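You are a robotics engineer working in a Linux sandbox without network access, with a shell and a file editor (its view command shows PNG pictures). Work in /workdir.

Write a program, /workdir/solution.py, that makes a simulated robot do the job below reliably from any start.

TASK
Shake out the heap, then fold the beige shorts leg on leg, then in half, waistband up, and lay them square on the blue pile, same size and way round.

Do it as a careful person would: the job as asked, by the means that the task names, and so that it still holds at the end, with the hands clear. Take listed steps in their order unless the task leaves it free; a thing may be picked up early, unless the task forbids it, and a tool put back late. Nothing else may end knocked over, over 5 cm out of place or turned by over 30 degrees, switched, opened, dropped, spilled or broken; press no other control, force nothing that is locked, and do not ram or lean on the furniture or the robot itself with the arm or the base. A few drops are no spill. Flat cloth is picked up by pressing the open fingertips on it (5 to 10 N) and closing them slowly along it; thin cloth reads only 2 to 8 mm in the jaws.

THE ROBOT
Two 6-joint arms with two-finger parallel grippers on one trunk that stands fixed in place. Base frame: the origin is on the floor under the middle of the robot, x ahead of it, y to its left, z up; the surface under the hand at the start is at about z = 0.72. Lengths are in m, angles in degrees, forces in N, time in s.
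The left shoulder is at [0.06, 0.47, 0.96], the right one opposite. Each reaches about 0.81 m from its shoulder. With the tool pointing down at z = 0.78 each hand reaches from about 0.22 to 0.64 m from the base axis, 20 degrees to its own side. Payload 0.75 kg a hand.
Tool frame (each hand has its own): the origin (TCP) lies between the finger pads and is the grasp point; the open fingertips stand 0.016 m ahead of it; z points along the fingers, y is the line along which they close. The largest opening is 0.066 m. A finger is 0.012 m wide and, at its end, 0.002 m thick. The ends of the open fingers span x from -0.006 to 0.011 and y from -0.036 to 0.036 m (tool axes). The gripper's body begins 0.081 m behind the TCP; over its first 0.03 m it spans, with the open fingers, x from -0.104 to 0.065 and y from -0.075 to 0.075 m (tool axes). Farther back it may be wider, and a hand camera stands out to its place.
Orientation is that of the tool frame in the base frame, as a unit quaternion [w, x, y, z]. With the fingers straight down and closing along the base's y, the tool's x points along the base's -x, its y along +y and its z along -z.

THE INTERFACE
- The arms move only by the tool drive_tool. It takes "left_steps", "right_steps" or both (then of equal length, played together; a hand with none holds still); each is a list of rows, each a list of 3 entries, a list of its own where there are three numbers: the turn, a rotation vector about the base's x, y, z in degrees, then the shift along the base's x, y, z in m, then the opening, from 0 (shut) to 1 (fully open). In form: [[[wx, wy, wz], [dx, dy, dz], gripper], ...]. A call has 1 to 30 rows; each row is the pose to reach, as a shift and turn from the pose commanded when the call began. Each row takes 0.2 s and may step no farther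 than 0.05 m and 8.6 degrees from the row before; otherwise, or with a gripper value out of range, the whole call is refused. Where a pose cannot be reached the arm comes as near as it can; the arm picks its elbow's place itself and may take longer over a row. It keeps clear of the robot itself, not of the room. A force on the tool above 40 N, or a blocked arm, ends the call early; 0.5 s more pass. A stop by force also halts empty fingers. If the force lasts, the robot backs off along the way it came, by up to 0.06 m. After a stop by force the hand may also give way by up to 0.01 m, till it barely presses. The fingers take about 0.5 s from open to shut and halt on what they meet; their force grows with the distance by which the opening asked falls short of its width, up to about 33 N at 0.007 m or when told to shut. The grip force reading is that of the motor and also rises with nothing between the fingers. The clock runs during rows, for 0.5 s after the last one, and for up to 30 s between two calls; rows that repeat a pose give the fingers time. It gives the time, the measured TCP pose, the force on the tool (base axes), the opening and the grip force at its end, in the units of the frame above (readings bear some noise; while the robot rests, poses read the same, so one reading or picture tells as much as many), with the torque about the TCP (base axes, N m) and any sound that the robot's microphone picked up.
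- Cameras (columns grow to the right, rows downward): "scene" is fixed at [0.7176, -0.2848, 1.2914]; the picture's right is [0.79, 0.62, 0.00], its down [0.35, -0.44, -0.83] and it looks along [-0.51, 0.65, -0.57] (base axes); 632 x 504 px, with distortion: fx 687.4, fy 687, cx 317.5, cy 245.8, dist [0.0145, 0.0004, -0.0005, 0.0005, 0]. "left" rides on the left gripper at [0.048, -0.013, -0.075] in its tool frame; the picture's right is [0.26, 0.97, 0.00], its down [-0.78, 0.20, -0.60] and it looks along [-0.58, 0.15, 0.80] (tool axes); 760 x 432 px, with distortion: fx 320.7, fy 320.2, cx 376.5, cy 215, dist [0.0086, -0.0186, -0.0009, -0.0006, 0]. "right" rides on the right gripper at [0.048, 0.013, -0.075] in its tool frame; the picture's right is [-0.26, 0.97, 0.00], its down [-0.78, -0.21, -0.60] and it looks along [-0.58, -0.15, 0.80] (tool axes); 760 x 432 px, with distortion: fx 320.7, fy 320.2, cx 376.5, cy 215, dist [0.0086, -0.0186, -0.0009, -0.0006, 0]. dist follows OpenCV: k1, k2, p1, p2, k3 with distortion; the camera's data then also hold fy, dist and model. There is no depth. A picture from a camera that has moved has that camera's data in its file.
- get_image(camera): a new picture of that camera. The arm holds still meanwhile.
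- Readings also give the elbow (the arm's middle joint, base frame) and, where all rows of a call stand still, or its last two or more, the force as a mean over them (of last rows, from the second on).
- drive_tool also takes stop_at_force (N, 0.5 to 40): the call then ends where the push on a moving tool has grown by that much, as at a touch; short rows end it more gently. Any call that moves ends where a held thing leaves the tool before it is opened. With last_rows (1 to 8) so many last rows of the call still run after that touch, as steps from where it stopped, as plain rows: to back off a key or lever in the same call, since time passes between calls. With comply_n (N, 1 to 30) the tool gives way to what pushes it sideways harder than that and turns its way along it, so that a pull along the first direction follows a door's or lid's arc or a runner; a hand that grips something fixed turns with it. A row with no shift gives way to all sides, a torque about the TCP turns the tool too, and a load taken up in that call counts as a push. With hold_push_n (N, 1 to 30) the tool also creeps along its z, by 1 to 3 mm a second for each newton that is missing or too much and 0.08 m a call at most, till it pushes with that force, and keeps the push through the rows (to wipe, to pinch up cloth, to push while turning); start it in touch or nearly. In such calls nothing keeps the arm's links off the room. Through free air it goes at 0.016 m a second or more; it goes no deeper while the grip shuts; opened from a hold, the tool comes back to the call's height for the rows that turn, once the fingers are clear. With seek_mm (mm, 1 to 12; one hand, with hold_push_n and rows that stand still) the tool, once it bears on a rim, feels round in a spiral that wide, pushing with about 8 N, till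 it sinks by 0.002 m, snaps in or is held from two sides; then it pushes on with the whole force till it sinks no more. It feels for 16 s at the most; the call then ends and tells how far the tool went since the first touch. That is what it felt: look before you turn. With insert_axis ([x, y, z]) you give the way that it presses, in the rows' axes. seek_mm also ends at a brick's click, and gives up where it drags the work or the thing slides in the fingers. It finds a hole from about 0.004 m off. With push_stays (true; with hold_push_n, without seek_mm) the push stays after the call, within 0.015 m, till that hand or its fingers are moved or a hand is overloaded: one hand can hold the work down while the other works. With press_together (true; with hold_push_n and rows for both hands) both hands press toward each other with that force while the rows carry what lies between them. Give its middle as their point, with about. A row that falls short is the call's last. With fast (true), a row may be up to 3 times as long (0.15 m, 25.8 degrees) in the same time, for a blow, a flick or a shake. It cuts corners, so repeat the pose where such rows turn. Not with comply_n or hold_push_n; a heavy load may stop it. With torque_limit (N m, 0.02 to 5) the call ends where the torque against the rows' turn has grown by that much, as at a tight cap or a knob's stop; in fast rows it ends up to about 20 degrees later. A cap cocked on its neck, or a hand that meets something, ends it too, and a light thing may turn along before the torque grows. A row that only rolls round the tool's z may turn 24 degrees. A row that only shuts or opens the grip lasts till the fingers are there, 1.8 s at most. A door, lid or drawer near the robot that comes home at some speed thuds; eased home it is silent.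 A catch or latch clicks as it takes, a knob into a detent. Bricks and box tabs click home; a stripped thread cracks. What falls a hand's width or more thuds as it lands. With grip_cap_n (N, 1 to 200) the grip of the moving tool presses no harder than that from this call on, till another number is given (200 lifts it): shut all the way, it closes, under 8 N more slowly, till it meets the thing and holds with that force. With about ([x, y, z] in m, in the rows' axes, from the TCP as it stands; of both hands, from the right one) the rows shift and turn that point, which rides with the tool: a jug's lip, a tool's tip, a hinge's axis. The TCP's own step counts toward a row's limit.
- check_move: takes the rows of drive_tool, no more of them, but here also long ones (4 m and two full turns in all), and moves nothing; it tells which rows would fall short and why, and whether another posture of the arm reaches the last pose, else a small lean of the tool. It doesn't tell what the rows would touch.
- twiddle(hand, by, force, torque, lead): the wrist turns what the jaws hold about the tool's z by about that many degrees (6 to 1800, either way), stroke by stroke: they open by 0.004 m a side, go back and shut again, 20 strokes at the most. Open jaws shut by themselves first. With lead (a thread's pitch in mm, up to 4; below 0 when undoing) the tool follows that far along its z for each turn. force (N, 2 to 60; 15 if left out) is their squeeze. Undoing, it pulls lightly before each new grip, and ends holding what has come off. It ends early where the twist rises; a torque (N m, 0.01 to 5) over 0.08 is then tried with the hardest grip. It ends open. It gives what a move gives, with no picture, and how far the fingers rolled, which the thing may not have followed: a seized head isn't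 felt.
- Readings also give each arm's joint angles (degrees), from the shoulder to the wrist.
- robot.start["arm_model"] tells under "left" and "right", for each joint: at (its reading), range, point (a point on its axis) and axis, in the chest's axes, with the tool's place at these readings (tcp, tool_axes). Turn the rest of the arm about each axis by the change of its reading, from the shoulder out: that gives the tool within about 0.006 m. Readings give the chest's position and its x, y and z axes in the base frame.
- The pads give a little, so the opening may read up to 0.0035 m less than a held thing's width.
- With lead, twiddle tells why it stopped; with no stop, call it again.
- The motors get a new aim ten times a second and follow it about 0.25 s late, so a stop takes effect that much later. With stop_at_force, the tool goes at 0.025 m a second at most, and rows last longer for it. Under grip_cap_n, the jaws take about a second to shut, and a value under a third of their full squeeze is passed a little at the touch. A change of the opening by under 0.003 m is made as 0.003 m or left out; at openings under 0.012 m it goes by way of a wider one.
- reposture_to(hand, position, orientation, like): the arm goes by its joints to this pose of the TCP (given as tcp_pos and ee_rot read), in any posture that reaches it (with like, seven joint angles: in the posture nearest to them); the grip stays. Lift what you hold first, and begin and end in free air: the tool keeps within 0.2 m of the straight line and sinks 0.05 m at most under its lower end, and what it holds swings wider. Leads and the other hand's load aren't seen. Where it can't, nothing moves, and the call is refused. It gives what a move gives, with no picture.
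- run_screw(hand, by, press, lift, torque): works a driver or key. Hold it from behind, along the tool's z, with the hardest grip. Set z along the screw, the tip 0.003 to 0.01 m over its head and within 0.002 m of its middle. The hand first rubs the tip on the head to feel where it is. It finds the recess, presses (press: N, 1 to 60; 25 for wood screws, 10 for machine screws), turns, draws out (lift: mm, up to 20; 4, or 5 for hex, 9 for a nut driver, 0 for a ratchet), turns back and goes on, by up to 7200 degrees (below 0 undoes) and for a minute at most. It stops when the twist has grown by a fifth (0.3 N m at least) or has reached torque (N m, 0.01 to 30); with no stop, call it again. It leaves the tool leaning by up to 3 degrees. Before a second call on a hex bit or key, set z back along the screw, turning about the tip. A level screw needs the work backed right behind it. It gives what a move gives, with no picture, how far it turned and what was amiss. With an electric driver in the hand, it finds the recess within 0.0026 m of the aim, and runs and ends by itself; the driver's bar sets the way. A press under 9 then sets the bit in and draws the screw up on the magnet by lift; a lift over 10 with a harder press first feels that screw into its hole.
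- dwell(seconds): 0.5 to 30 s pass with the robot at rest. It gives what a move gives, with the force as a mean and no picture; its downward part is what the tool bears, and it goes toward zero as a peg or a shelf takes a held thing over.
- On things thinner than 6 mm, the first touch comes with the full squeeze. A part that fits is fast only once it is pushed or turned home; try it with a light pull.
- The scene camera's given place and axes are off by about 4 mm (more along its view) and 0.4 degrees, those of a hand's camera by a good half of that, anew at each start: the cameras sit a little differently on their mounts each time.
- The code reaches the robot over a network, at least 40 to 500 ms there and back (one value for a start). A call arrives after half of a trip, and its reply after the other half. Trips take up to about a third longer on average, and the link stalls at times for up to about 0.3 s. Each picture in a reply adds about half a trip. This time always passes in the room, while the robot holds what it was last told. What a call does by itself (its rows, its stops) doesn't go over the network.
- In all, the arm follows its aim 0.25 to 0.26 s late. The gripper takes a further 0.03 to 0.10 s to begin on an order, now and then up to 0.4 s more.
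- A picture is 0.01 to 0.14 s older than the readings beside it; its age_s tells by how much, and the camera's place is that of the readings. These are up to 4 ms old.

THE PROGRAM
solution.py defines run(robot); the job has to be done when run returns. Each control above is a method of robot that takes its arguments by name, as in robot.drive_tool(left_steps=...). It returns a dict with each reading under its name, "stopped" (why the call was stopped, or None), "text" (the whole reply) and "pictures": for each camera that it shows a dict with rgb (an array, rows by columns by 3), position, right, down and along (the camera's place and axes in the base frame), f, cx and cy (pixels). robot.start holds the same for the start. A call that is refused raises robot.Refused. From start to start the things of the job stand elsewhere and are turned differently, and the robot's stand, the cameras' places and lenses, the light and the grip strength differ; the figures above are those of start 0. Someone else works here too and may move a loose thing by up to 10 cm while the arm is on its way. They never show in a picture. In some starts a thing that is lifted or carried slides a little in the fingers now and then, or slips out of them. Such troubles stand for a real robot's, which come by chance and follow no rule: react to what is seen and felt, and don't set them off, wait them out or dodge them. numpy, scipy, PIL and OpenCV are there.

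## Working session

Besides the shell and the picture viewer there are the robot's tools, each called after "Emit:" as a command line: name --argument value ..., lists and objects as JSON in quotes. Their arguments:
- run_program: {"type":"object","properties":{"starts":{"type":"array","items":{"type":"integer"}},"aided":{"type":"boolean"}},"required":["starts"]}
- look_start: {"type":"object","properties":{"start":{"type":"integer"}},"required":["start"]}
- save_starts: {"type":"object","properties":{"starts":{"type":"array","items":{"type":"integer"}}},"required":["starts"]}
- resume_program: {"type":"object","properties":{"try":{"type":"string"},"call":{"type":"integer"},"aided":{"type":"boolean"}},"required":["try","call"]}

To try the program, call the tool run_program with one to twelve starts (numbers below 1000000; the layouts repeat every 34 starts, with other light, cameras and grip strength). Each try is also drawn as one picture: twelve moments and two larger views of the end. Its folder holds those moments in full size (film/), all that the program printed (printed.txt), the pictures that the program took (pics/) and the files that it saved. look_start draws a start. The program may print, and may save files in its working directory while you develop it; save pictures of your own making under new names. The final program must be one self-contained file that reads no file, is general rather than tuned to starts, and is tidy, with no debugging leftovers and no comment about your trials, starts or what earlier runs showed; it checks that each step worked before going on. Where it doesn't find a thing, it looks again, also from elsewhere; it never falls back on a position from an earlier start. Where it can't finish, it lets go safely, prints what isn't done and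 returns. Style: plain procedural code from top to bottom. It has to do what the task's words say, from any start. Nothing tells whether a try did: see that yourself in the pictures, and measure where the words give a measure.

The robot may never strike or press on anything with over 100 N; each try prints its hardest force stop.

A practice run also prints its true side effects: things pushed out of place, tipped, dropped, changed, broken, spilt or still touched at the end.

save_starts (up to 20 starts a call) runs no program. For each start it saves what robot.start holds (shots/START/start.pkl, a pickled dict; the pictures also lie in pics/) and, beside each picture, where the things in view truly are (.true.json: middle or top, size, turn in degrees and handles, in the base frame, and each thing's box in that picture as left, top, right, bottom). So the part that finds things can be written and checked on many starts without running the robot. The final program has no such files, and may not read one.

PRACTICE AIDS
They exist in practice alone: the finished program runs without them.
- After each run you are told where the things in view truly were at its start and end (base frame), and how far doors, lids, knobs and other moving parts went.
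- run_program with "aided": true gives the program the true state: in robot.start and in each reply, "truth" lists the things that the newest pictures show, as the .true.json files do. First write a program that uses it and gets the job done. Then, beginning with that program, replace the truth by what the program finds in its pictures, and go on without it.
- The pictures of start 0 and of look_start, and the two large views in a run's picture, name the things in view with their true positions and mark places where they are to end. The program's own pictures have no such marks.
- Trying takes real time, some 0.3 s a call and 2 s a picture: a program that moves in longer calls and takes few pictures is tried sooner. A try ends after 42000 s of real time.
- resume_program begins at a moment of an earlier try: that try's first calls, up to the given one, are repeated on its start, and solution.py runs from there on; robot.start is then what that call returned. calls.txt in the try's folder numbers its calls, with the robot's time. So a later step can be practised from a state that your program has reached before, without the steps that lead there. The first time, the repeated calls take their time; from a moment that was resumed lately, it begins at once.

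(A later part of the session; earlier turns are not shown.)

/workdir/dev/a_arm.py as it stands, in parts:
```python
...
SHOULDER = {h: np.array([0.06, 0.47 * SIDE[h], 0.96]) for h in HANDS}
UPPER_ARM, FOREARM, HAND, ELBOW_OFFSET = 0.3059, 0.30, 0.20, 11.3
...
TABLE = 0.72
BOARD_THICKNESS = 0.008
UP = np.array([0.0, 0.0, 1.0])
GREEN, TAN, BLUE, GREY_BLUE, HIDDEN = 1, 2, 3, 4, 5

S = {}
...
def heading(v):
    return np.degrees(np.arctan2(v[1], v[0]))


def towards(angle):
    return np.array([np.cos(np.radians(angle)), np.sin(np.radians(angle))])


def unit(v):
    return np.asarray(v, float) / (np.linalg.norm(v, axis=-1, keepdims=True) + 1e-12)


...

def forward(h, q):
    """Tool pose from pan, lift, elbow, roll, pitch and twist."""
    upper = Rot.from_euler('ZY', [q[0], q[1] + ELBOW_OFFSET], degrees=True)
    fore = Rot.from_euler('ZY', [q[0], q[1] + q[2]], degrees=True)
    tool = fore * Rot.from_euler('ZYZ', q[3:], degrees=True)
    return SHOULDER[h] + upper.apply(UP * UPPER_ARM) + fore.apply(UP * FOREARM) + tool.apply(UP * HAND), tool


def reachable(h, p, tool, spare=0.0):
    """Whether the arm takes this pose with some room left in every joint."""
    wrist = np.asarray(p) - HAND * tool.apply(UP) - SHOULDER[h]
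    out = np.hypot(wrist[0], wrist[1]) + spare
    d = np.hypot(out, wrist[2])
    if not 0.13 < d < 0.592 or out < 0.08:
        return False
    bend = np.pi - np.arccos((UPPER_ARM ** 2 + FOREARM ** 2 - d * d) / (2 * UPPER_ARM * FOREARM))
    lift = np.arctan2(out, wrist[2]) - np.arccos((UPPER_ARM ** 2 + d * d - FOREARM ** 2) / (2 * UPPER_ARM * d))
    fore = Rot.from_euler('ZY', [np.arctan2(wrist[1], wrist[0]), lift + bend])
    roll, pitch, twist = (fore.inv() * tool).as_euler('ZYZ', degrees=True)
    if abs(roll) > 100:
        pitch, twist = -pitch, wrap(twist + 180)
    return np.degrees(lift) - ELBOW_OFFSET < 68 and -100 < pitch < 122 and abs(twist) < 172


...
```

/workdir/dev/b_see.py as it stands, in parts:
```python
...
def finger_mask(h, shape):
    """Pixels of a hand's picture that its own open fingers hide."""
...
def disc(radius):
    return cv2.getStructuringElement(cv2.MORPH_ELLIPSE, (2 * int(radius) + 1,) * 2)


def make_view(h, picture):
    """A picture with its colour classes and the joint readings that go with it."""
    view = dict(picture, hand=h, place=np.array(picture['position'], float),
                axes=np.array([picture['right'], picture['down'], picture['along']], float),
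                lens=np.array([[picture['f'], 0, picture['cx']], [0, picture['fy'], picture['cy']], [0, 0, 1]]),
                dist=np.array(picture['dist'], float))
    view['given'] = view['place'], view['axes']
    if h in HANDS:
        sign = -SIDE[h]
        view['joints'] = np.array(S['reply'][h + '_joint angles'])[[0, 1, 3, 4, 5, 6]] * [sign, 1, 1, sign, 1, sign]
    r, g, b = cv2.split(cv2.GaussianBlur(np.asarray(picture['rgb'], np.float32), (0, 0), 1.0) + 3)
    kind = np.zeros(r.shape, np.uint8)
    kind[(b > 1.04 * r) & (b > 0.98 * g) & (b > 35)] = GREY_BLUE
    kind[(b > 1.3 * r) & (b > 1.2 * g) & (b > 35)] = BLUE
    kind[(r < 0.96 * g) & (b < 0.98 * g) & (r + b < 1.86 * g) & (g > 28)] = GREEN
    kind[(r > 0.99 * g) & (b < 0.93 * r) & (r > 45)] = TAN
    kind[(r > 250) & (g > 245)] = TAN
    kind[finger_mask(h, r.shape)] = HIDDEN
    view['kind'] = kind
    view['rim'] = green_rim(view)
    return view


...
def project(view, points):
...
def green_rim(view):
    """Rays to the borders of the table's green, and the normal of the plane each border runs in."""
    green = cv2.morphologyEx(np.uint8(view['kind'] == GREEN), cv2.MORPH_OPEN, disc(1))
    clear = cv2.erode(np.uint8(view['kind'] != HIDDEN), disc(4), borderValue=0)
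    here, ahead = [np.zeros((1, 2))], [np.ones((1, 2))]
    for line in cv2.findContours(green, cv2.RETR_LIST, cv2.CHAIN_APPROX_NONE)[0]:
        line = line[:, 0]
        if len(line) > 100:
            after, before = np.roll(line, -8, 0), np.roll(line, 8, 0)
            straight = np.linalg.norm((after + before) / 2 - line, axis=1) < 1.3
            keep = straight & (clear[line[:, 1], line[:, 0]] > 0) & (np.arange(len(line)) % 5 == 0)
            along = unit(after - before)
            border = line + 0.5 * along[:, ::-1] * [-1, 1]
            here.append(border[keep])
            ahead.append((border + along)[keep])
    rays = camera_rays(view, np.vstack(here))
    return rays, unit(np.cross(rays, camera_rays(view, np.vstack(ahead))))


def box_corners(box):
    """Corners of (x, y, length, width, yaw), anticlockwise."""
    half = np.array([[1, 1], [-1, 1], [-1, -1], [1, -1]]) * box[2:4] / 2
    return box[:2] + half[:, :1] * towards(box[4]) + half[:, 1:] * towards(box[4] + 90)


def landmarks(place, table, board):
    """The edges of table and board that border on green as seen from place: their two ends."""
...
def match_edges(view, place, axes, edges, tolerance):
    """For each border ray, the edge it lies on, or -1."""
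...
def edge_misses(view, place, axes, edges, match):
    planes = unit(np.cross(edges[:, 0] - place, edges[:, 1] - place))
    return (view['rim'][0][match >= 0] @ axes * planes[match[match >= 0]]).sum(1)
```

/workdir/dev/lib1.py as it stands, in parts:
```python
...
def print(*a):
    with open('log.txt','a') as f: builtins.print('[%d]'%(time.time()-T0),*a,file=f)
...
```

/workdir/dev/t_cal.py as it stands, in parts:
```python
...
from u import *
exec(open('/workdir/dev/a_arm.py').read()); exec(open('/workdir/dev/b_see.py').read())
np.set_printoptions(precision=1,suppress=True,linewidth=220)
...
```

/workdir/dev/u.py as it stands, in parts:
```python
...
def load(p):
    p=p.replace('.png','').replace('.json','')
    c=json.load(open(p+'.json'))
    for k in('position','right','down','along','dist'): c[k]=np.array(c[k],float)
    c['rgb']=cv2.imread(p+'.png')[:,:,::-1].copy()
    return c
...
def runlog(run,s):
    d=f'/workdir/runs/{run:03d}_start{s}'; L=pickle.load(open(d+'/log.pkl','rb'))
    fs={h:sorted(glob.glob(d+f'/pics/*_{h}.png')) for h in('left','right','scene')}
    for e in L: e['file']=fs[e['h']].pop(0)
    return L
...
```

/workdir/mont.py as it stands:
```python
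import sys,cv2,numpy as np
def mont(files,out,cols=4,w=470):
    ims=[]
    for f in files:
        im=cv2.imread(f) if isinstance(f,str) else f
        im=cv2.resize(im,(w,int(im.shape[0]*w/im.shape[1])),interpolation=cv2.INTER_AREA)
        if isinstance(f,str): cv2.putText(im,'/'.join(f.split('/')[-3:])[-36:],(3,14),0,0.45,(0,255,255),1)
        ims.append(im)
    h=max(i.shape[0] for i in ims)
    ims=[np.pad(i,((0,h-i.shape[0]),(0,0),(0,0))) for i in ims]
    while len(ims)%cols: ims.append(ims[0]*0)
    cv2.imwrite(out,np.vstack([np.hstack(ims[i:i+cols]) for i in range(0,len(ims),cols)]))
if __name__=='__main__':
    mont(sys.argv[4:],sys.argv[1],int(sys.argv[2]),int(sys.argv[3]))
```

```bash
cd /workdir && python3 - <<'E'
s=open('dev/a_arm.py').read()
a=s.index('def forward'); b=s.index('def reachable')
s=s[:a]+'''def forward(h, q):
    """Tool position and rotation matrix from pan, lift, elbow, roll, pitch and twist."""
    upper, fore, wrist = Rot.from_euler('ZYZ', [[q[0], q[1] + ELBOW_OFFSET, 0], [q[0], q[1] + q[2], 0], q[3:]],
                                        degrees=True).as_matrix()
    tool = fore @ wrist
    return SHOULDER[h] + upper[:, 2] * UPPER_ARM + fore[:, 2] * FOREARM + tool[:, 2] * HAND, tool


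'''+s[b:]
s=s.replace("GREEN, TAN","CELL, MAP_ORIGIN, MAP_SHAPE = 0.002, np.array([0.08, -0.7]), (880, 480)\nGREEN, TAN")
open('dev/a_arm.py','w').write(s)
E
cat >> dev/b_see.py <<'E'

def true_camera(view, errors):
    """Place and axes of a camera, and how far its tool is off, given joint and mount errors."""
    place, axes = view['given']
    shift, turn = np.zeros(3), np.eye(3)
    if 'joints' in view:
        read, true = forward(view['hand'], view['joints']), forward(view['hand'], view['joints'] + errors[6:])
        shift, turn = true[0] - read[0], true[1] @ read[1].T
        place = true[0] + turn @ (place - read[0])
    axes = cv2.Rodrigues(np.radians(errors[3:6]))[0] @ axes @ turn.T
    return place + errors[:3] @ axes, axes, shift


def calibrate(views, tolerances):
    """Fits the table, the board and each camera's errors so that all views agree on their edges."""
    mount = [0.0025] * 3 + [0.25] * 3
    spread = {'table': [0.05, 0.2, 0.05, 0.2, 1], 'board': [0.02] * 4 + [5], 'scene': [0.004] * 3 + [0.4] * 3,
              'left': mount + [1, 1, 1, 3, 3, 3], 'right': mount + [1, 1, 1, 3, 3, 3]}
    fit = S['fit']
    names = list(fit)
    cuts = np.cumsum([len(fit[name]) for name in names])[:-1]
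    scale = np.concatenate([spread[name] for name in names])
    prior = np.concatenate([fit[name] * (name in ('table', 'board')) for name in names])

    def sights(x):
        guess = dict(zip(names, np.split(x, cuts)))
        for view in views:
            place, axes, shift = true_camera(view, guess[view['hand']])
            yield (view, place, axes, landmarks(place, guess['table'], guess.get('board'))), shift

    def misfit(x, matches, weights, tolerance):
        parts = [(x - prior) / scale]
        for (sight, shift), match, weight in zip(sights(x), matches, weights):
            parts += [weight * np.arcsinh(edge_misses(*sight, match) * 8 / tolerance), shift / 0.012]
        return np.concatenate(parts)

    x = np.concatenate([fit[name] for name in names])
    for tolerance in tolerances:
        matches = [match_edges(*sight, tolerance) for sight, _ in sights(x)]
        weights = [np.sqrt(4 / (12 + np.bincount(m + 1)))[m[m >= 0] + 1] for m in matches]
        x = least_squares(misfit, x, x_scale=scale, max_nfev=4, args=(matches, weights, tolerance)).x
    fit.update(zip(names, np.split(x, cuts)))
    for view in views:
        view['place'], view['axes'], _ = true_camera(view, fit[view['hand']])


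def settle(view):
    """Applies the calibration to a new view and trims its turn to the edges that it shows."""
    place, axes, _ = true_camera(view, S['fit'][view['hand']])
    edges = landmarks(place, S['fit']['table'], None)
    match = match_edges(view, place, axes, edges, 0.015)
    weight = np.sqrt(4 / (30 + np.bincount(match + 1)))[match[match >= 0] + 1]

    def misfit(turn):
        misses = edge_misses(view, place, cv2.Rodrigues(turn)[0] @ axes, edges, match)
        return np.r_[weight * np.arcsinh(misses / 0.003), turn / 0.003]

    view['place'], view['axes'] = place, cv2.Rodrigues(least_squares(misfit, np.zeros(3), x_scale=0.003).x)[0] @ axes
    return view


# ---------------------------------------------------------------- maps of the table top

def to_cell(xy):
    return (np.asarray(xy)[..., :2] - MAP_ORIGIN) / CELL


def to_table(cell):
    return np.asarray(cell) * CELL + MAP_ORIGIN


def cells_of(mask):
    return to_table(np.argwhere(mask)[:, ::-1])


def polygon_mask(corners):
    return cv2.fillPoly(np.zeros(MAP_SHAPE, np.uint8), [np.int32(np.round(to_cell(corners)))], 1) > 0


def box_mask(box, margin=0.0):
    return polygon_mask(box_corners(box + np.array([0, 0, 2, 2, 0]) * margin))


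def morph(mask, operation, radius):
    return cv2.morphologyEx(np.uint8(mask), operation, disc(round(radius / CELL))) > 0


def sample(mask, points):
    cell = np.clip(np.round(to_cell(points)).astype(int), 0, np.array(MAP_SHAPE[::-1]) - 1)
    return mask[cell[..., 1], cell[..., 0]]


def top_view(view, z, layer='kind'):
    """The picture as it falls on the level z, cell by cell."""
    rows, columns = np.mgrid[1.5:MAP_SHAPE[0]:4, 1.5:MAP_SHAPE[1]:4]
    pixels = project(view, np.dstack([to_table(np.dstack([columns, rows])), np.full(rows.shape, z)]))
    pixels = cv2.resize(np.float32(pixels), MAP_SHAPE[::-1])
    return cv2.remap(view[layer], pixels, None, cv2.INTER_NEAREST, borderValue=HIDDEN)


def blobs(mask):
    """The filled connected parts of a mask, largest first."""
    lines = cv2.findContours(np.uint8(mask), cv2.RETR_EXTERNAL, cv2.CHAIN_APPROX_NONE)[0]
    lines = sorted((line for line in lines if cv2.contourArea(line) * CELL ** 2 > 0.004), key=cv2.contourArea)
    return [cv2.drawContours(np.zeros(MAP_SHAPE, np.uint8), [line], 0, 1, -1) > 0 for line in lines[::-1]]


def outline(mask):
    lines = cv2.findContours(np.uint8(mask), cv2.RETR_EXTERNAL, cv2.CHAIN_APPROX_NONE)[0]
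    return to_table(max(lines, key=len)[::-1, 0])


def fit_box(mask):
    centre, size, yaw = cv2.minAreaRect(np.float32(outline(mask)))
    return np.array([*centre, *size, yaw])


def guess_table(views):
    """A first box around the green that the views show."""
    kinds = np.array([top_view(view, TABLE) for view in views])
    found = blobs((kinds == GREEN).sum(0) > 0.4 * (kinds != HIDDEN).sum(0))
    if not found:
        return None
    green = cells_of(found[0])
    near, far = np.percentile(green[:, 0], [10, 90]) @ np.array([[9, -1], [-1, 9]]) / 8
    rays = [(view['place'], view['rim'][0] @ view['axes']) for view in views]
    ys = np.concatenate([place[1] + (TABLE - place[2]) * (ray[:, 1] / ray[:, 2])[ray[:, 2] < -0.4] for place, ray in rays])
    right, left = np.percentile(ys, [2.5, 99])
    return np.array([(near + far) / 2, (left + right) / 2, far - near, left - right, 0])


def guess_board(views):
    """A first box around the board under the blue pile."""
    kinds = np.array([top_view(view, TABLE + BOARD_THICKNESS) for view in views])
    covered = (kinds == GREEN).sum(0) < 0.3 * (kinds != HIDDEN).sum(0)
    blue = blobs(morph(((kinds == BLUE).sum(0) > (kinds == GREY_BLUE).sum(0)) & covered, cv2.MORPH_OPEN, 0.02))
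    if not blue:
        return None
    return fit_box(blobs(morph(covered & box_mask(fit_box(blue[0]), 0.04), cv2.MORPH_OPEN, 0.05))[0])

E
cat > dev/t_base.py <<'E'
import sys,time;sys.path.insert(0,'/workdir/dev')
from u import *
import os
for f in ('a_arm','b_see','c_find'):
    if os.path.exists(f'/workdir/dev/{f}.py'): exec(compile(open(f'/workdir/dev/{f}.py').read(),f'/workdir/dev/{f}.py','exec'))
def note(*a): pass
np.set_printoptions(precision=2,suppress=True,linewidth=220,legacy='1.25')
def V(e):
    S['reply']=e['reply']; v=make_view(e['h'],load(e['file'])); v['tag']=e['tag']; v['truth']=e['truth']; return v
def setup(run,s,fresh=False):
    L=runlog(run,s); f=f'/workdir/tmp/fit_{run}_{s}.pkl'
    if os.path.exists(f) and not fresh: S['fit']=pickle.load(open(f,'rb')); return L
    W=[V(e) for e in L if e['tag'] in('start','survey')]; t=time.time()
    S['fit']={'table':guess_table(W),'scene':np.zeros(6),'left':np.zeros(12),'right':np.zeros(12)}; t0=S['fit']['table'].copy()
    calibrate(W,(0.15,0.08,0.04)); S['fit']['board']=b0=guess_board(W); calibrate(W,(0.04,0.02))
    b=[e for e in L if e['tag']=='survey'][-1]['truth'].get('pile board'); B=S['fit']['board']
    if b: print(s,'%.1fs'%(time.time()-t),'table',S['fit']['table'].round(3),'init',((t0-S['fit']['table'])[:4]*1000).round(),'board0',((b0[:2]-b['centre'][:2])*1000).round(),'err',((B[:2]-b['centre'][:2])*1000).round(),(B[2:4]*1000).round(),round((B[4]-b['yaw']+45)%90-45,1))
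    pickle.dump(S['fit'],open(f,'wb')); return L
def pic(im,x0,x1,y0,y1,k=2):
    a,b=np.round(to_cell([[x0,y0],[x1,y1]])).astype(int); a=np.maximum(a,0)
    return np.ascontiguousarray(im[a[1]*k:b[1]*k,a[0]*k:b[0]*k].transpose(1,0,2)[::-1,::-1,::-1])
def rgbmap(W,z,k=2):
    rows,cols=np.mgrid[0:MAP_SHAPE[0]*k,0:MAP_SHAPE[1]*k]/k; P=np.dstack([to_table(np.dstack([cols,rows])),np.full(rows.shape,z)]).astype(np.float32); out=np.zeros(P.shape,np.uint8)
    for v in W[::-1]:
        uv=project(v,P).astype(np.float32); m=cv2.remap(v['kind'],uv,None,0,borderValue=HIDDEN); m=(m!=HIDDEN)&((m!=0)|(out.sum(2)==0)); out[m]=cv2.remap(v['rgb'],uv,None,1)[m]
    return out
def cp(p,k=2): return tuple(np.round(to_cell(p)*k).astype(int).tolist())
def poly(im,P,col,k=2,closed=True): cv2.polylines(im,[np.int32(np.round(to_cell(P)*k))],closed,col,1)
E
python3 -c "
exec(open('dev/t_base.py').read())
for s in [0,1,6,8,12,14,10,21,3,5,17,27]: setup(9,s,True)
"
```

```text
0 4.5s table [ 0.58  0.32  0.8   1.48 -0.29] init [ 35. -25.  38.  30.] board0 [-5.  6.] err [-5.  3.] [310. 352.] -0.0
1 5.2s table [ 0.54  0.31  0.79  1.47 -0.65] init [13. 31. 46. 12.] board0 [-22.  -4.] err [-19.  -7.] [339. 260.] -0.4
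6 4.6s table [ 0.54  0.41  0.81  1.48 -1.  ] init [ 17.  13.  19. 118.] board0 [-8. -1.] err [7. 0.] [310. 349.] -0.4
8 5.8s table [ 0.58  0.26  0.79  1.47 -0.41] init [26. 27. 38. 76.] board0 [-1.  1.] err [ 0. -0.] [312. 352.] -0.1
12 4.6s table [0.58 0.22 0.8  1.48 0.48] init [ 14.  46.  35. 126.] board0 [1. 1.] err [-4.  1.] [342. 311.] 0.2
14 5.0s table [0.59 0.32 0.8  1.48 0.2 ] init [-23. -63. -26. -40.] board0 [-4.  2.] err [2. 5.] [312. 344.] -0.0
10 4.6s table [0.58 0.28 0.8  1.48 0.81] init [12. -9. 16. -9.] board0 [-4.  4.] err [-7.  6.] [312. 343.] 0.5
21 5.1s table [0.53 0.38 0.8  1.48 0.33] init [ 14. -71.   2. -25.] board0 [0. 4.] err [-4. 10.] [350. 312.] 0.9
3 3.7s table [ 0.58  0.17  0.79  1.48 -0.04] init [-21.  38.  31.  20.] board0 [1. 1.] err [ 2. -0.] [311. 343.] 0.2
5 4.7s table [ 0.58  0.17  0.8   1.47 -0.23] init [ -9. -10.  14.  55.] board0 [ 2. -3.] err [ 1. -2.] [339. 309.] -0.2
17 4.0s table [0.58 0.17 0.8  1.48 0.09] init [  9. -12.  24.   6.] board0 [-2. -0.] err [-3.  1.] [343. 311.] 0.2
27 5.1s table [ 0.54  0.27  0.79  1.48 -0.14] init [  9. -38.  62. -32.] board0 [-1.  3.] err [-1.  2.] [343. 311.] -0.1
```

```bash
cd /workdir && sed -i "s/clear = cv2.erode(np.uint8(view\['kind'\] != HIDDEN), disc(4), borderValue=0)/clear = cv2.erode(np.uint8(~np.isin(view['kind'], (HIDDEN, BLUE))), disc(5), borderValue=0)/" dev/b_see.py && python3 -c "
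exec(open('dev/t_base.py').read())
ims=[]
COL=np.array([[0,0,0],[0,160,0],[230,190,120],[30,30,255],[140,150,190],[60,60,60]],np.uint8)
for s in [1,8,21]:
    L=setup(9,s,True); W=[settle(V(e)) for e in L if e['tag'] in('start','survey')]
    ims+=[COL[W[i]['kind']][::-1,::-1,::-1] for i in (7,9,11,12)]
mont(ims,'tmp/a.png',4,420)
"
```

```text
1 4.4s table [ 0.54  0.31  0.79  1.47 -0.63] init [14. 31. 46. 12.] board0 [-22.  -4.] err [-19.  -7.] [338. 261.] -0.3
8 3.9s table [ 0.58  0.26  0.79  1.47 -0.4 ] init [26. 27. 38. 76.] board0 [-1.  1.] err [ 0. -5.] [312. 343.] -0.1
21 6.0s table [0.53 0.38 0.8  1.48 0.33] init [ 14. -71.   2. -24.] board0 [0. 4.] err [-5.  6.] [342. 312.] 1.0
```

View /workdir/tmp/a.png

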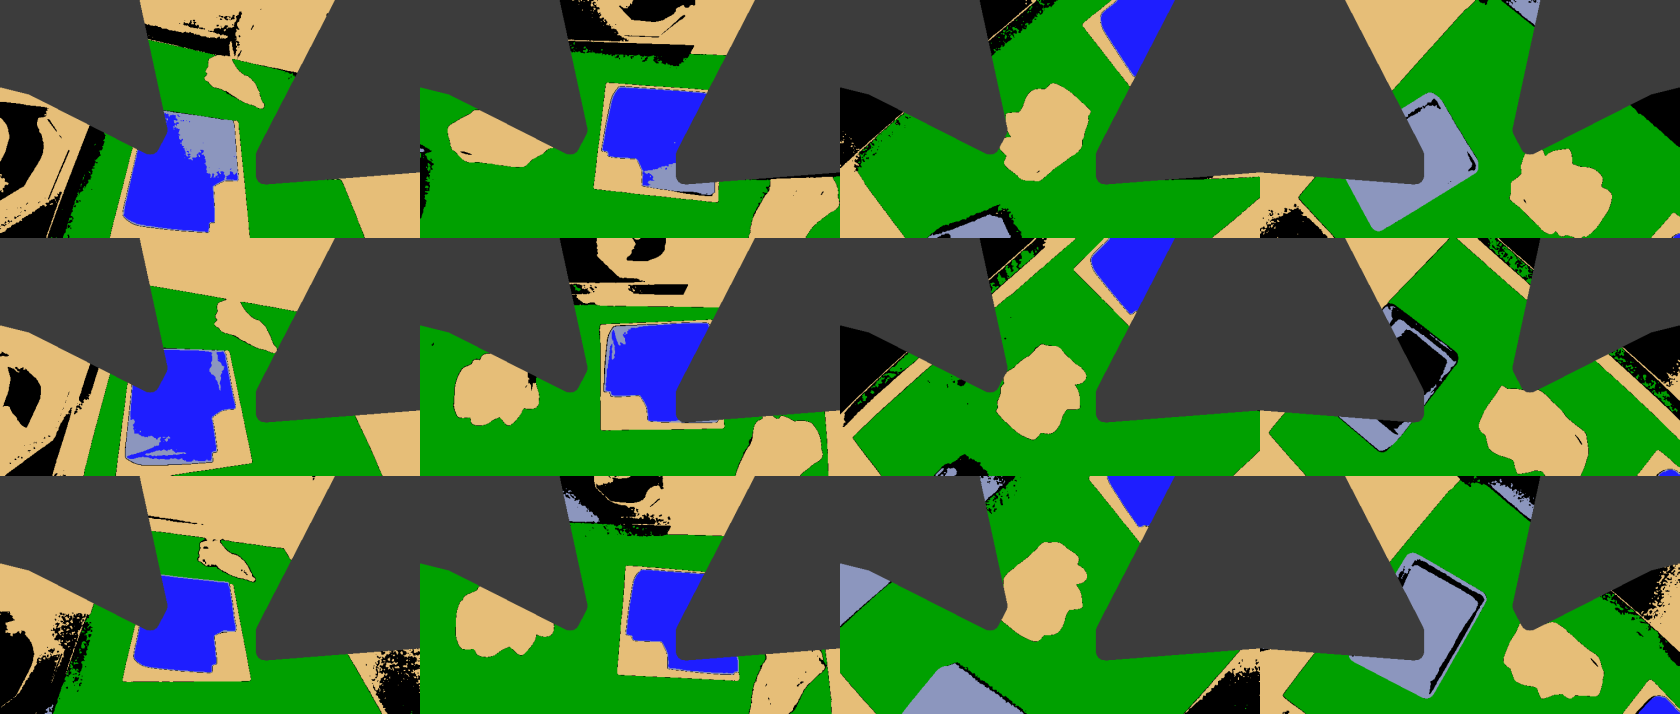

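```bash
cd /workdir && python3 - <<'E'
s=open('dev/b_see.py').read()
a=s.index("    r, g, b = cv2.split"); b=s.index("    view['rim'] = green_rim")
s=s[:a]+"    view['kind'] = colour_kinds(np.asarray(picture['rgb'], np.float32))\n    view['kind'][finger_mask(h, view['kind'].shape)] = HIDDEN\n"+s[b:]
s=s.replace("def make_view",'''def colour_kinds(rgb):
    """The colour class of each pixel, with red and blue balanced on the table's green."""
    r, g, b = cv2.split(cv2.GaussianBlur(rgb, (0, 0), 1.0) + 3)
    burnt = (r > 250) & (g > 245)
    green = (r < 0.95 * g) & (b < g) & (r + b < 1.82 * g) & (g > 60)
    if green.sum() > 2000:
        gain = np.clip(np.sqrt(1.08 / np.median(b[green] / r[green])), 0.92, 1.05)
        r, b = r / gain, b * gain
    kind = np.zeros(r.shape, np.uint8)
    kind[(b > 1.06 * r) & (b > 1.02 * g) & (b > 35)] = GREY_BLUE
    kind[(b > 1.3 * r) & (b > 1.2 * g) & (b > 35)] = BLUE
    kind[(r < 0.95 * g) & (b < 0.99 * g) & (r + b < 1.86 * g) & (g > 28)] = GREEN
    kind[(r > 0.96 * g) & (b < 0.93 * r) & (r > 45) | burnt] = TAN
    return kind


def make_view''')
a=s.index("def guess_board")
s=s[:a]+'''def pile_blob(kinds):
    """The blue pile in a stack of top views."""
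    blue = np.isin(kinds, (BLUE, GREY_BLUE)).sum(0) > 2 * np.isin(kinds, (GREEN, TAN)).sum(0)
    deep = (kinds == BLUE).sum(0) / np.maximum((kinds != HIDDEN).sum(0), 1)
    found = [blob for blob in blobs(morph(blue & box_mask(S['fit']['table']), cv2.MORPH_OPEN, 0.008))
             if deep[blob].sum() * CELL ** 2 > 0.015]
    return max(found, key=lambda blob: deep[blob].mean()) if found else None


def guess_board(views):
    """A first box around the board under the blue pile."""
    kinds = np.array([top_view(view, TABLE + BOARD_THICKNESS) for view in views])
    pile = pile_blob(kinds)
    if pile is None:
        return None
    covered = (kinds == GREEN).sum(0) < 0.3 * (kinds != HIDDEN).sum(0)
    return fit_box(morph(covered & box_mask(fit_box(pile), 0.04), cv2.MORPH_OPEN, 0.05) | pile)

'''
open('dev/b_see.py','w').write(s)
E
cat > dev/c_find.py <<'E'

def find_cloth(views):
    """Where the beige cloth covers the table, and where bare table was seen."""
    kinds = np.array([top_view(view, TABLE + 0.006) for view in views])
    bare = morph((kinds == GREEN).any(0), cv2.MORPH_OPEN, 0.004)
    tan = (kinds == TAN).any(0) & ~bare & box_mask(S['fit']['table'], -0.006) & ~box_mask(S['fit']['board'], 0.008)
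    found = blobs(morph(morph(tan, cv2.MORPH_CLOSE, 0.002), cv2.MORPH_OPEN, 0.002))
    warmth = np.zeros(MAP_SHAPE)
    for view, kind in zip(views, kinds):
        rgb = top_view(view, TABLE + 0.006, 'rgb') + 3.0
        warmth += (kind == TAN) * (1 - rgb[..., 2] / rgb[..., 0])
    warmth /= np.maximum((kinds == TAN).sum(0), 1)
    found = [blob for blob in found if cells_of(blob)[:, 1].min() < S['fit']['board'][1]]
    return max(found, key=lambda blob: (warmth[blob] ** 2).sum()) if found else None, bare


def find_corners(cloth, bare):
    """The corners of the cloth's outline that stand against bare table."""
    line = outline(cloth)
    length = np.r_[0, np.cumsum(np.linalg.norm(np.diff(line[::2], axis=0), axis=1))]
    line = np.stack([np.interp(np.arange(0, length[-1], CELL), length, axis) for axis in line[::2].T], 1)
    back, ahead = unit(np.roll(line, 7, 0) - line), unit(np.roll(line, -7, 0) - line)
    opening = (heading(back.T) - heading(ahead.T)) % 360
    near_bare = morph(bare, cv2.MORPH_DILATE, 0.008)
    corners = []
    for i in np.flatnonzero(opening < 140):
        if np.roll(opening, 8 - i)[:17].argmin() != 8:
            continue
        arms = [line[(i + way_round * np.arange(3, 17)) % len(line)] for way_round in (1, -1)]
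        edges = [unit(arm[7:].mean(0) - arm[:7].mean(0)) for arm in arms]
        angle = (heading(edges[1]) - heading(edges[0])) % 360
        if not 40 < angle < 135 or sample(near_bare, np.vstack(arms)).mean() < 0.8:
            continue
        reach = np.linalg.solve(np.array([edges[0], -edges[1]]).T, arms[1].mean(0) - arms[0].mean(0))
        point = arms[0].mean(0) + reach[0] * edges[0]
        runs = []
        for way_round, edge in zip((1, -1), edges):
            rest = line[(i + way_round * np.arange(4, 120)) % len(line)] - point
            astray = np.abs(rest @ towards(heading(edge) + 90)) > 0.002 + 0.1 * np.abs(rest @ edge)
            runs.append(CELL * (4 + np.r_[astray, True].argmax()))
        ring = point + 0.045 * towards(np.arange(0, 360, 5)).T
        corners.append({'point': point, 'edges': edges, 'angle': angle, 'runs': runs,
                        'blunt': np.linalg.norm(line - point, axis=1).min(), 'crowd': sample(cloth, ring).mean()})
    return corners

E
cat > dev/t_heap.py <<'E'
exec(open('/workdir/dev/t_base.py').read())
ims=[]
for s in [0,1,6,8,12,14,10,21,3,5,17,27]:
    L=setup(9,s,len(sys.argv)>1); E=[e for e in L if e['tag'] in('survey','heap')][-3:][::-1]; W=[settle(V(e)) for e in E]
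    cloth,bare=find_cloth([W[0],W[2]]); im=rgbmap(W,0.726); poly(im,outline(cloth),(255,0,0)); t=W[0]['truth']['beige shorts']; c=t['centre']
    for k in find_corners(cloth,bare):
        p=k['point']; poly(im,[p+k['edges'][0]*k['runs'][0],p,p+k['edges'][1]*k['runs'][1]],(0,0,255),closed=False)
        d=p-t['own_corners'][3][:2]
        print(s,'*' if np.linalg.norm(d)<.025 else ' ',(d*1000).round(),round(k['angle']),round(k['blunt']*1000,1),np.round(np.array(k['runs'])*1000),round(k['crowd'],2))
    cv2.circle(im,cp(t['own_corners'][3]),2,(255,255,0),-1)
    ims.append(lab(pic(im,c[0]-.18,c[0]+.18,c[1]-.2,c[1]+.2),str(s)))
mont(ims,'/workdir/tmp/a.png',4,400)
E
python3 dev/t_heap.py 1
```

```text
0 5.5s table [ 0.58  0.32  0.8   1.47 -0.26] init [ 35. -27.  33.  31.] board0 [-9. 16.] err [-9. 18.] [312. 383.] -0.0
0   [  -9. -152.] 119 2.2 [38. 72.] 0.38
0 * [12.  5.] 90 3.9 [60. 48.] 0.28
0   [-34.  69.] 91 6.9 [42. 38.] 0.36
0   [-197.   45.] 128 1.3 [124.  62.] 0.38
1 5.0s table [ 0.54  0.32  0.81  1.49 -1.03] init [ 8. 26. 36.  1.] board0 [ 7. 35.] err [ 9. 26.] [396. 313.] -0.1
1   [197. -60.] 135 0.8 [198.  62.] 0.38
1   [132. 174.] 128 0.8 [124. 118.] 0.36
1   [  8. 147.] 112 3.5 [42. 86.] 0.36
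1 * [-10. -12.] 95 2.2 [54. 52.] 0.28
1   [ 35. -82.] 82 7.8 [138.  46.] 0.29
1   [ 104. -105.] 133 1.1 [82. 36.] 0.43
6 4.0s table [ 0.54  0.42  0.81  1.48 -0.85] init [ 14.  14.  15. 124.] board0 [-5. 40.] err [-3. 38.] [313. 422.] -0.3
6   [196. -48.] 134 0.5 [178.  64.] 0.39
6   [ 10. 146.] 128 1.0 [36. 58.] 0.39
6 * [-10.  -9.] 94 2.3 [56. 48.] 0.29
6   [ 35. -76.] 86 6.8 [40. 40.] 0.33
8 4.3s table [ 0.58  0.26  0.8   1.47 -0.33] init [25. 27. 38. 76.] board0 [-2. 12.] err [-1. 16.] [310. 381.] -0.1
8   [ -12. -153.] 133 1.0 [40. 70.] 0.4
8 * [13. -2.] 90 2.9 [56. 44.] 0.28
8   [-33.  71.] 80 8.0 [52. 44.] 0.29
8   [-193.   36.] 130 1.5 [166.  66.] 0.36
8   [-130. -181.] 133 0.9 [94. 60.] 0.36
12 3.7s table [0.58 0.23 0.8  1.48 0.57] init [ 14.  47.  34. 131.] board0 [0. 1.] err [-5.  1.] [341. 312.] 0.2
12   [  -2. -147.] 118 2.3 [38. 60.] 0.38
12 * [16.  6.] 85 6.1 [60. 42.] 0.28
12   [-39.  82.] 90 6.0 [50. 40.] 0.28
12   [-196.   36.] 123 2.0 [68. 64.] 0.36
14 5.2s table [0.58 0.32 0.8  1.48 0.31] init [-19. -63. -26. -39.] board0 [2. 3.] err [0. 5.] [311. 342.] 0.0
14   [200. -45.] 133 0.9 [200.  64.] 0.38
14   [126. 184.] 134 0.6 [104.  56.] 0.38
14   [ 38. -76.] 85 7.3 [66. 54.] 0.26
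10 4.6s table [0.58 0.28 0.8  1.49 0.84] init [ 12. -10.  15.  -9.] board0 [-4.  5.] err [-7.  6.] [342. 312.] 0.6
10   [119. 182.] 132 0.9 [124.  78.] 0.35
10   [  2. 151.] 120 2.1 [36. 62.] 0.35
10   [ 36. -82.] 80 7.9 [50. 58.] 0.22
10   [101. -98.] 128 1.3 [88. 36.] 0.4
21 5.1s table [0.53 0.38 0.8  1.48 0.34] init [ 13. -70.   4. -22.] board0 [0. 4.] err [-4.  6.] [343. 312.] 0.9
21   [-119. -176.] 131 1.0 [140.  48.] 0.36
21   [   1. -144.] 113 2.8 [38. 72.] 0.36
21 * [16. 12.] 92 2.2 [60. 50.] 0.26
21   [-31.  83.] 83 7.6 [138.  46.] 0.28
21   [-195.   53.] 130 0.8 [80. 62.] 0.39
3 4.3s table [ 0.58  0.17  0.8   1.48 -0.03] init [-21.  37.  33.  19.] board0 [1. 1.] err [ 2. -0.] [310. 341.] 0.2
3 * [21.  1.] 89 4.1 [60. 44.] 0.28
3   [-27.  76.] 79 8.7 [58. 42.] 0.28
3   [-189.   31.] 118 1.6 [82. 76.] 0.36
5 3.7s table [ 0.58  0.17  0.8   1.47 -0.21] init [-7. -9. 17. 59.] board0 [ 2. -3.] err [ 1. -2.] [338. 308.] -0.2
5   [  -6. -148.] 115 2.6 [38. 66.] 0.36
5 * [16.  3.] 83 4.8 [62. 44.] 0.28
5   [-41.  82.] 91 5.9 [58. 38.] 0.22
5   [-127. -174.] 135 0.9 [104.  52.] 0.36
17 4.8s table [0.58 0.17 0.8  1.48 0.12] init [  9. -12.  23.   7.] board0 [-2.  0.] err [-3.  1.] [342. 311.] 0.2
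17   [  99. -102.] 119 3.0 [108.  36.] 0.4
17   [123. 179.] 121 0.5 [138. 130.] 0.35
17   [  2. 150.] 117 2.4 [38. 94.] 0.38
17 * [-15.  -9.] 96 3.4 [52. 48.] 0.29
17   [ 34. -82.] 84 6.3 [54. 50.] 0.25
27 3.8s table [0.54 0.27 0.79 1.48 0.14] init [ 10. -39.  62. -32.] board0 [-0. 11.] err [-2. 12.] [358. 311.] 0.2
27   [122. 180.] 123 0.6 [138. 124.] 0.35
27   [  1. 150.] 122 2.8 [38. 70.] 0.36
27   [ 29. -77.] 84 6.6 [128.  48.] 0.24
```

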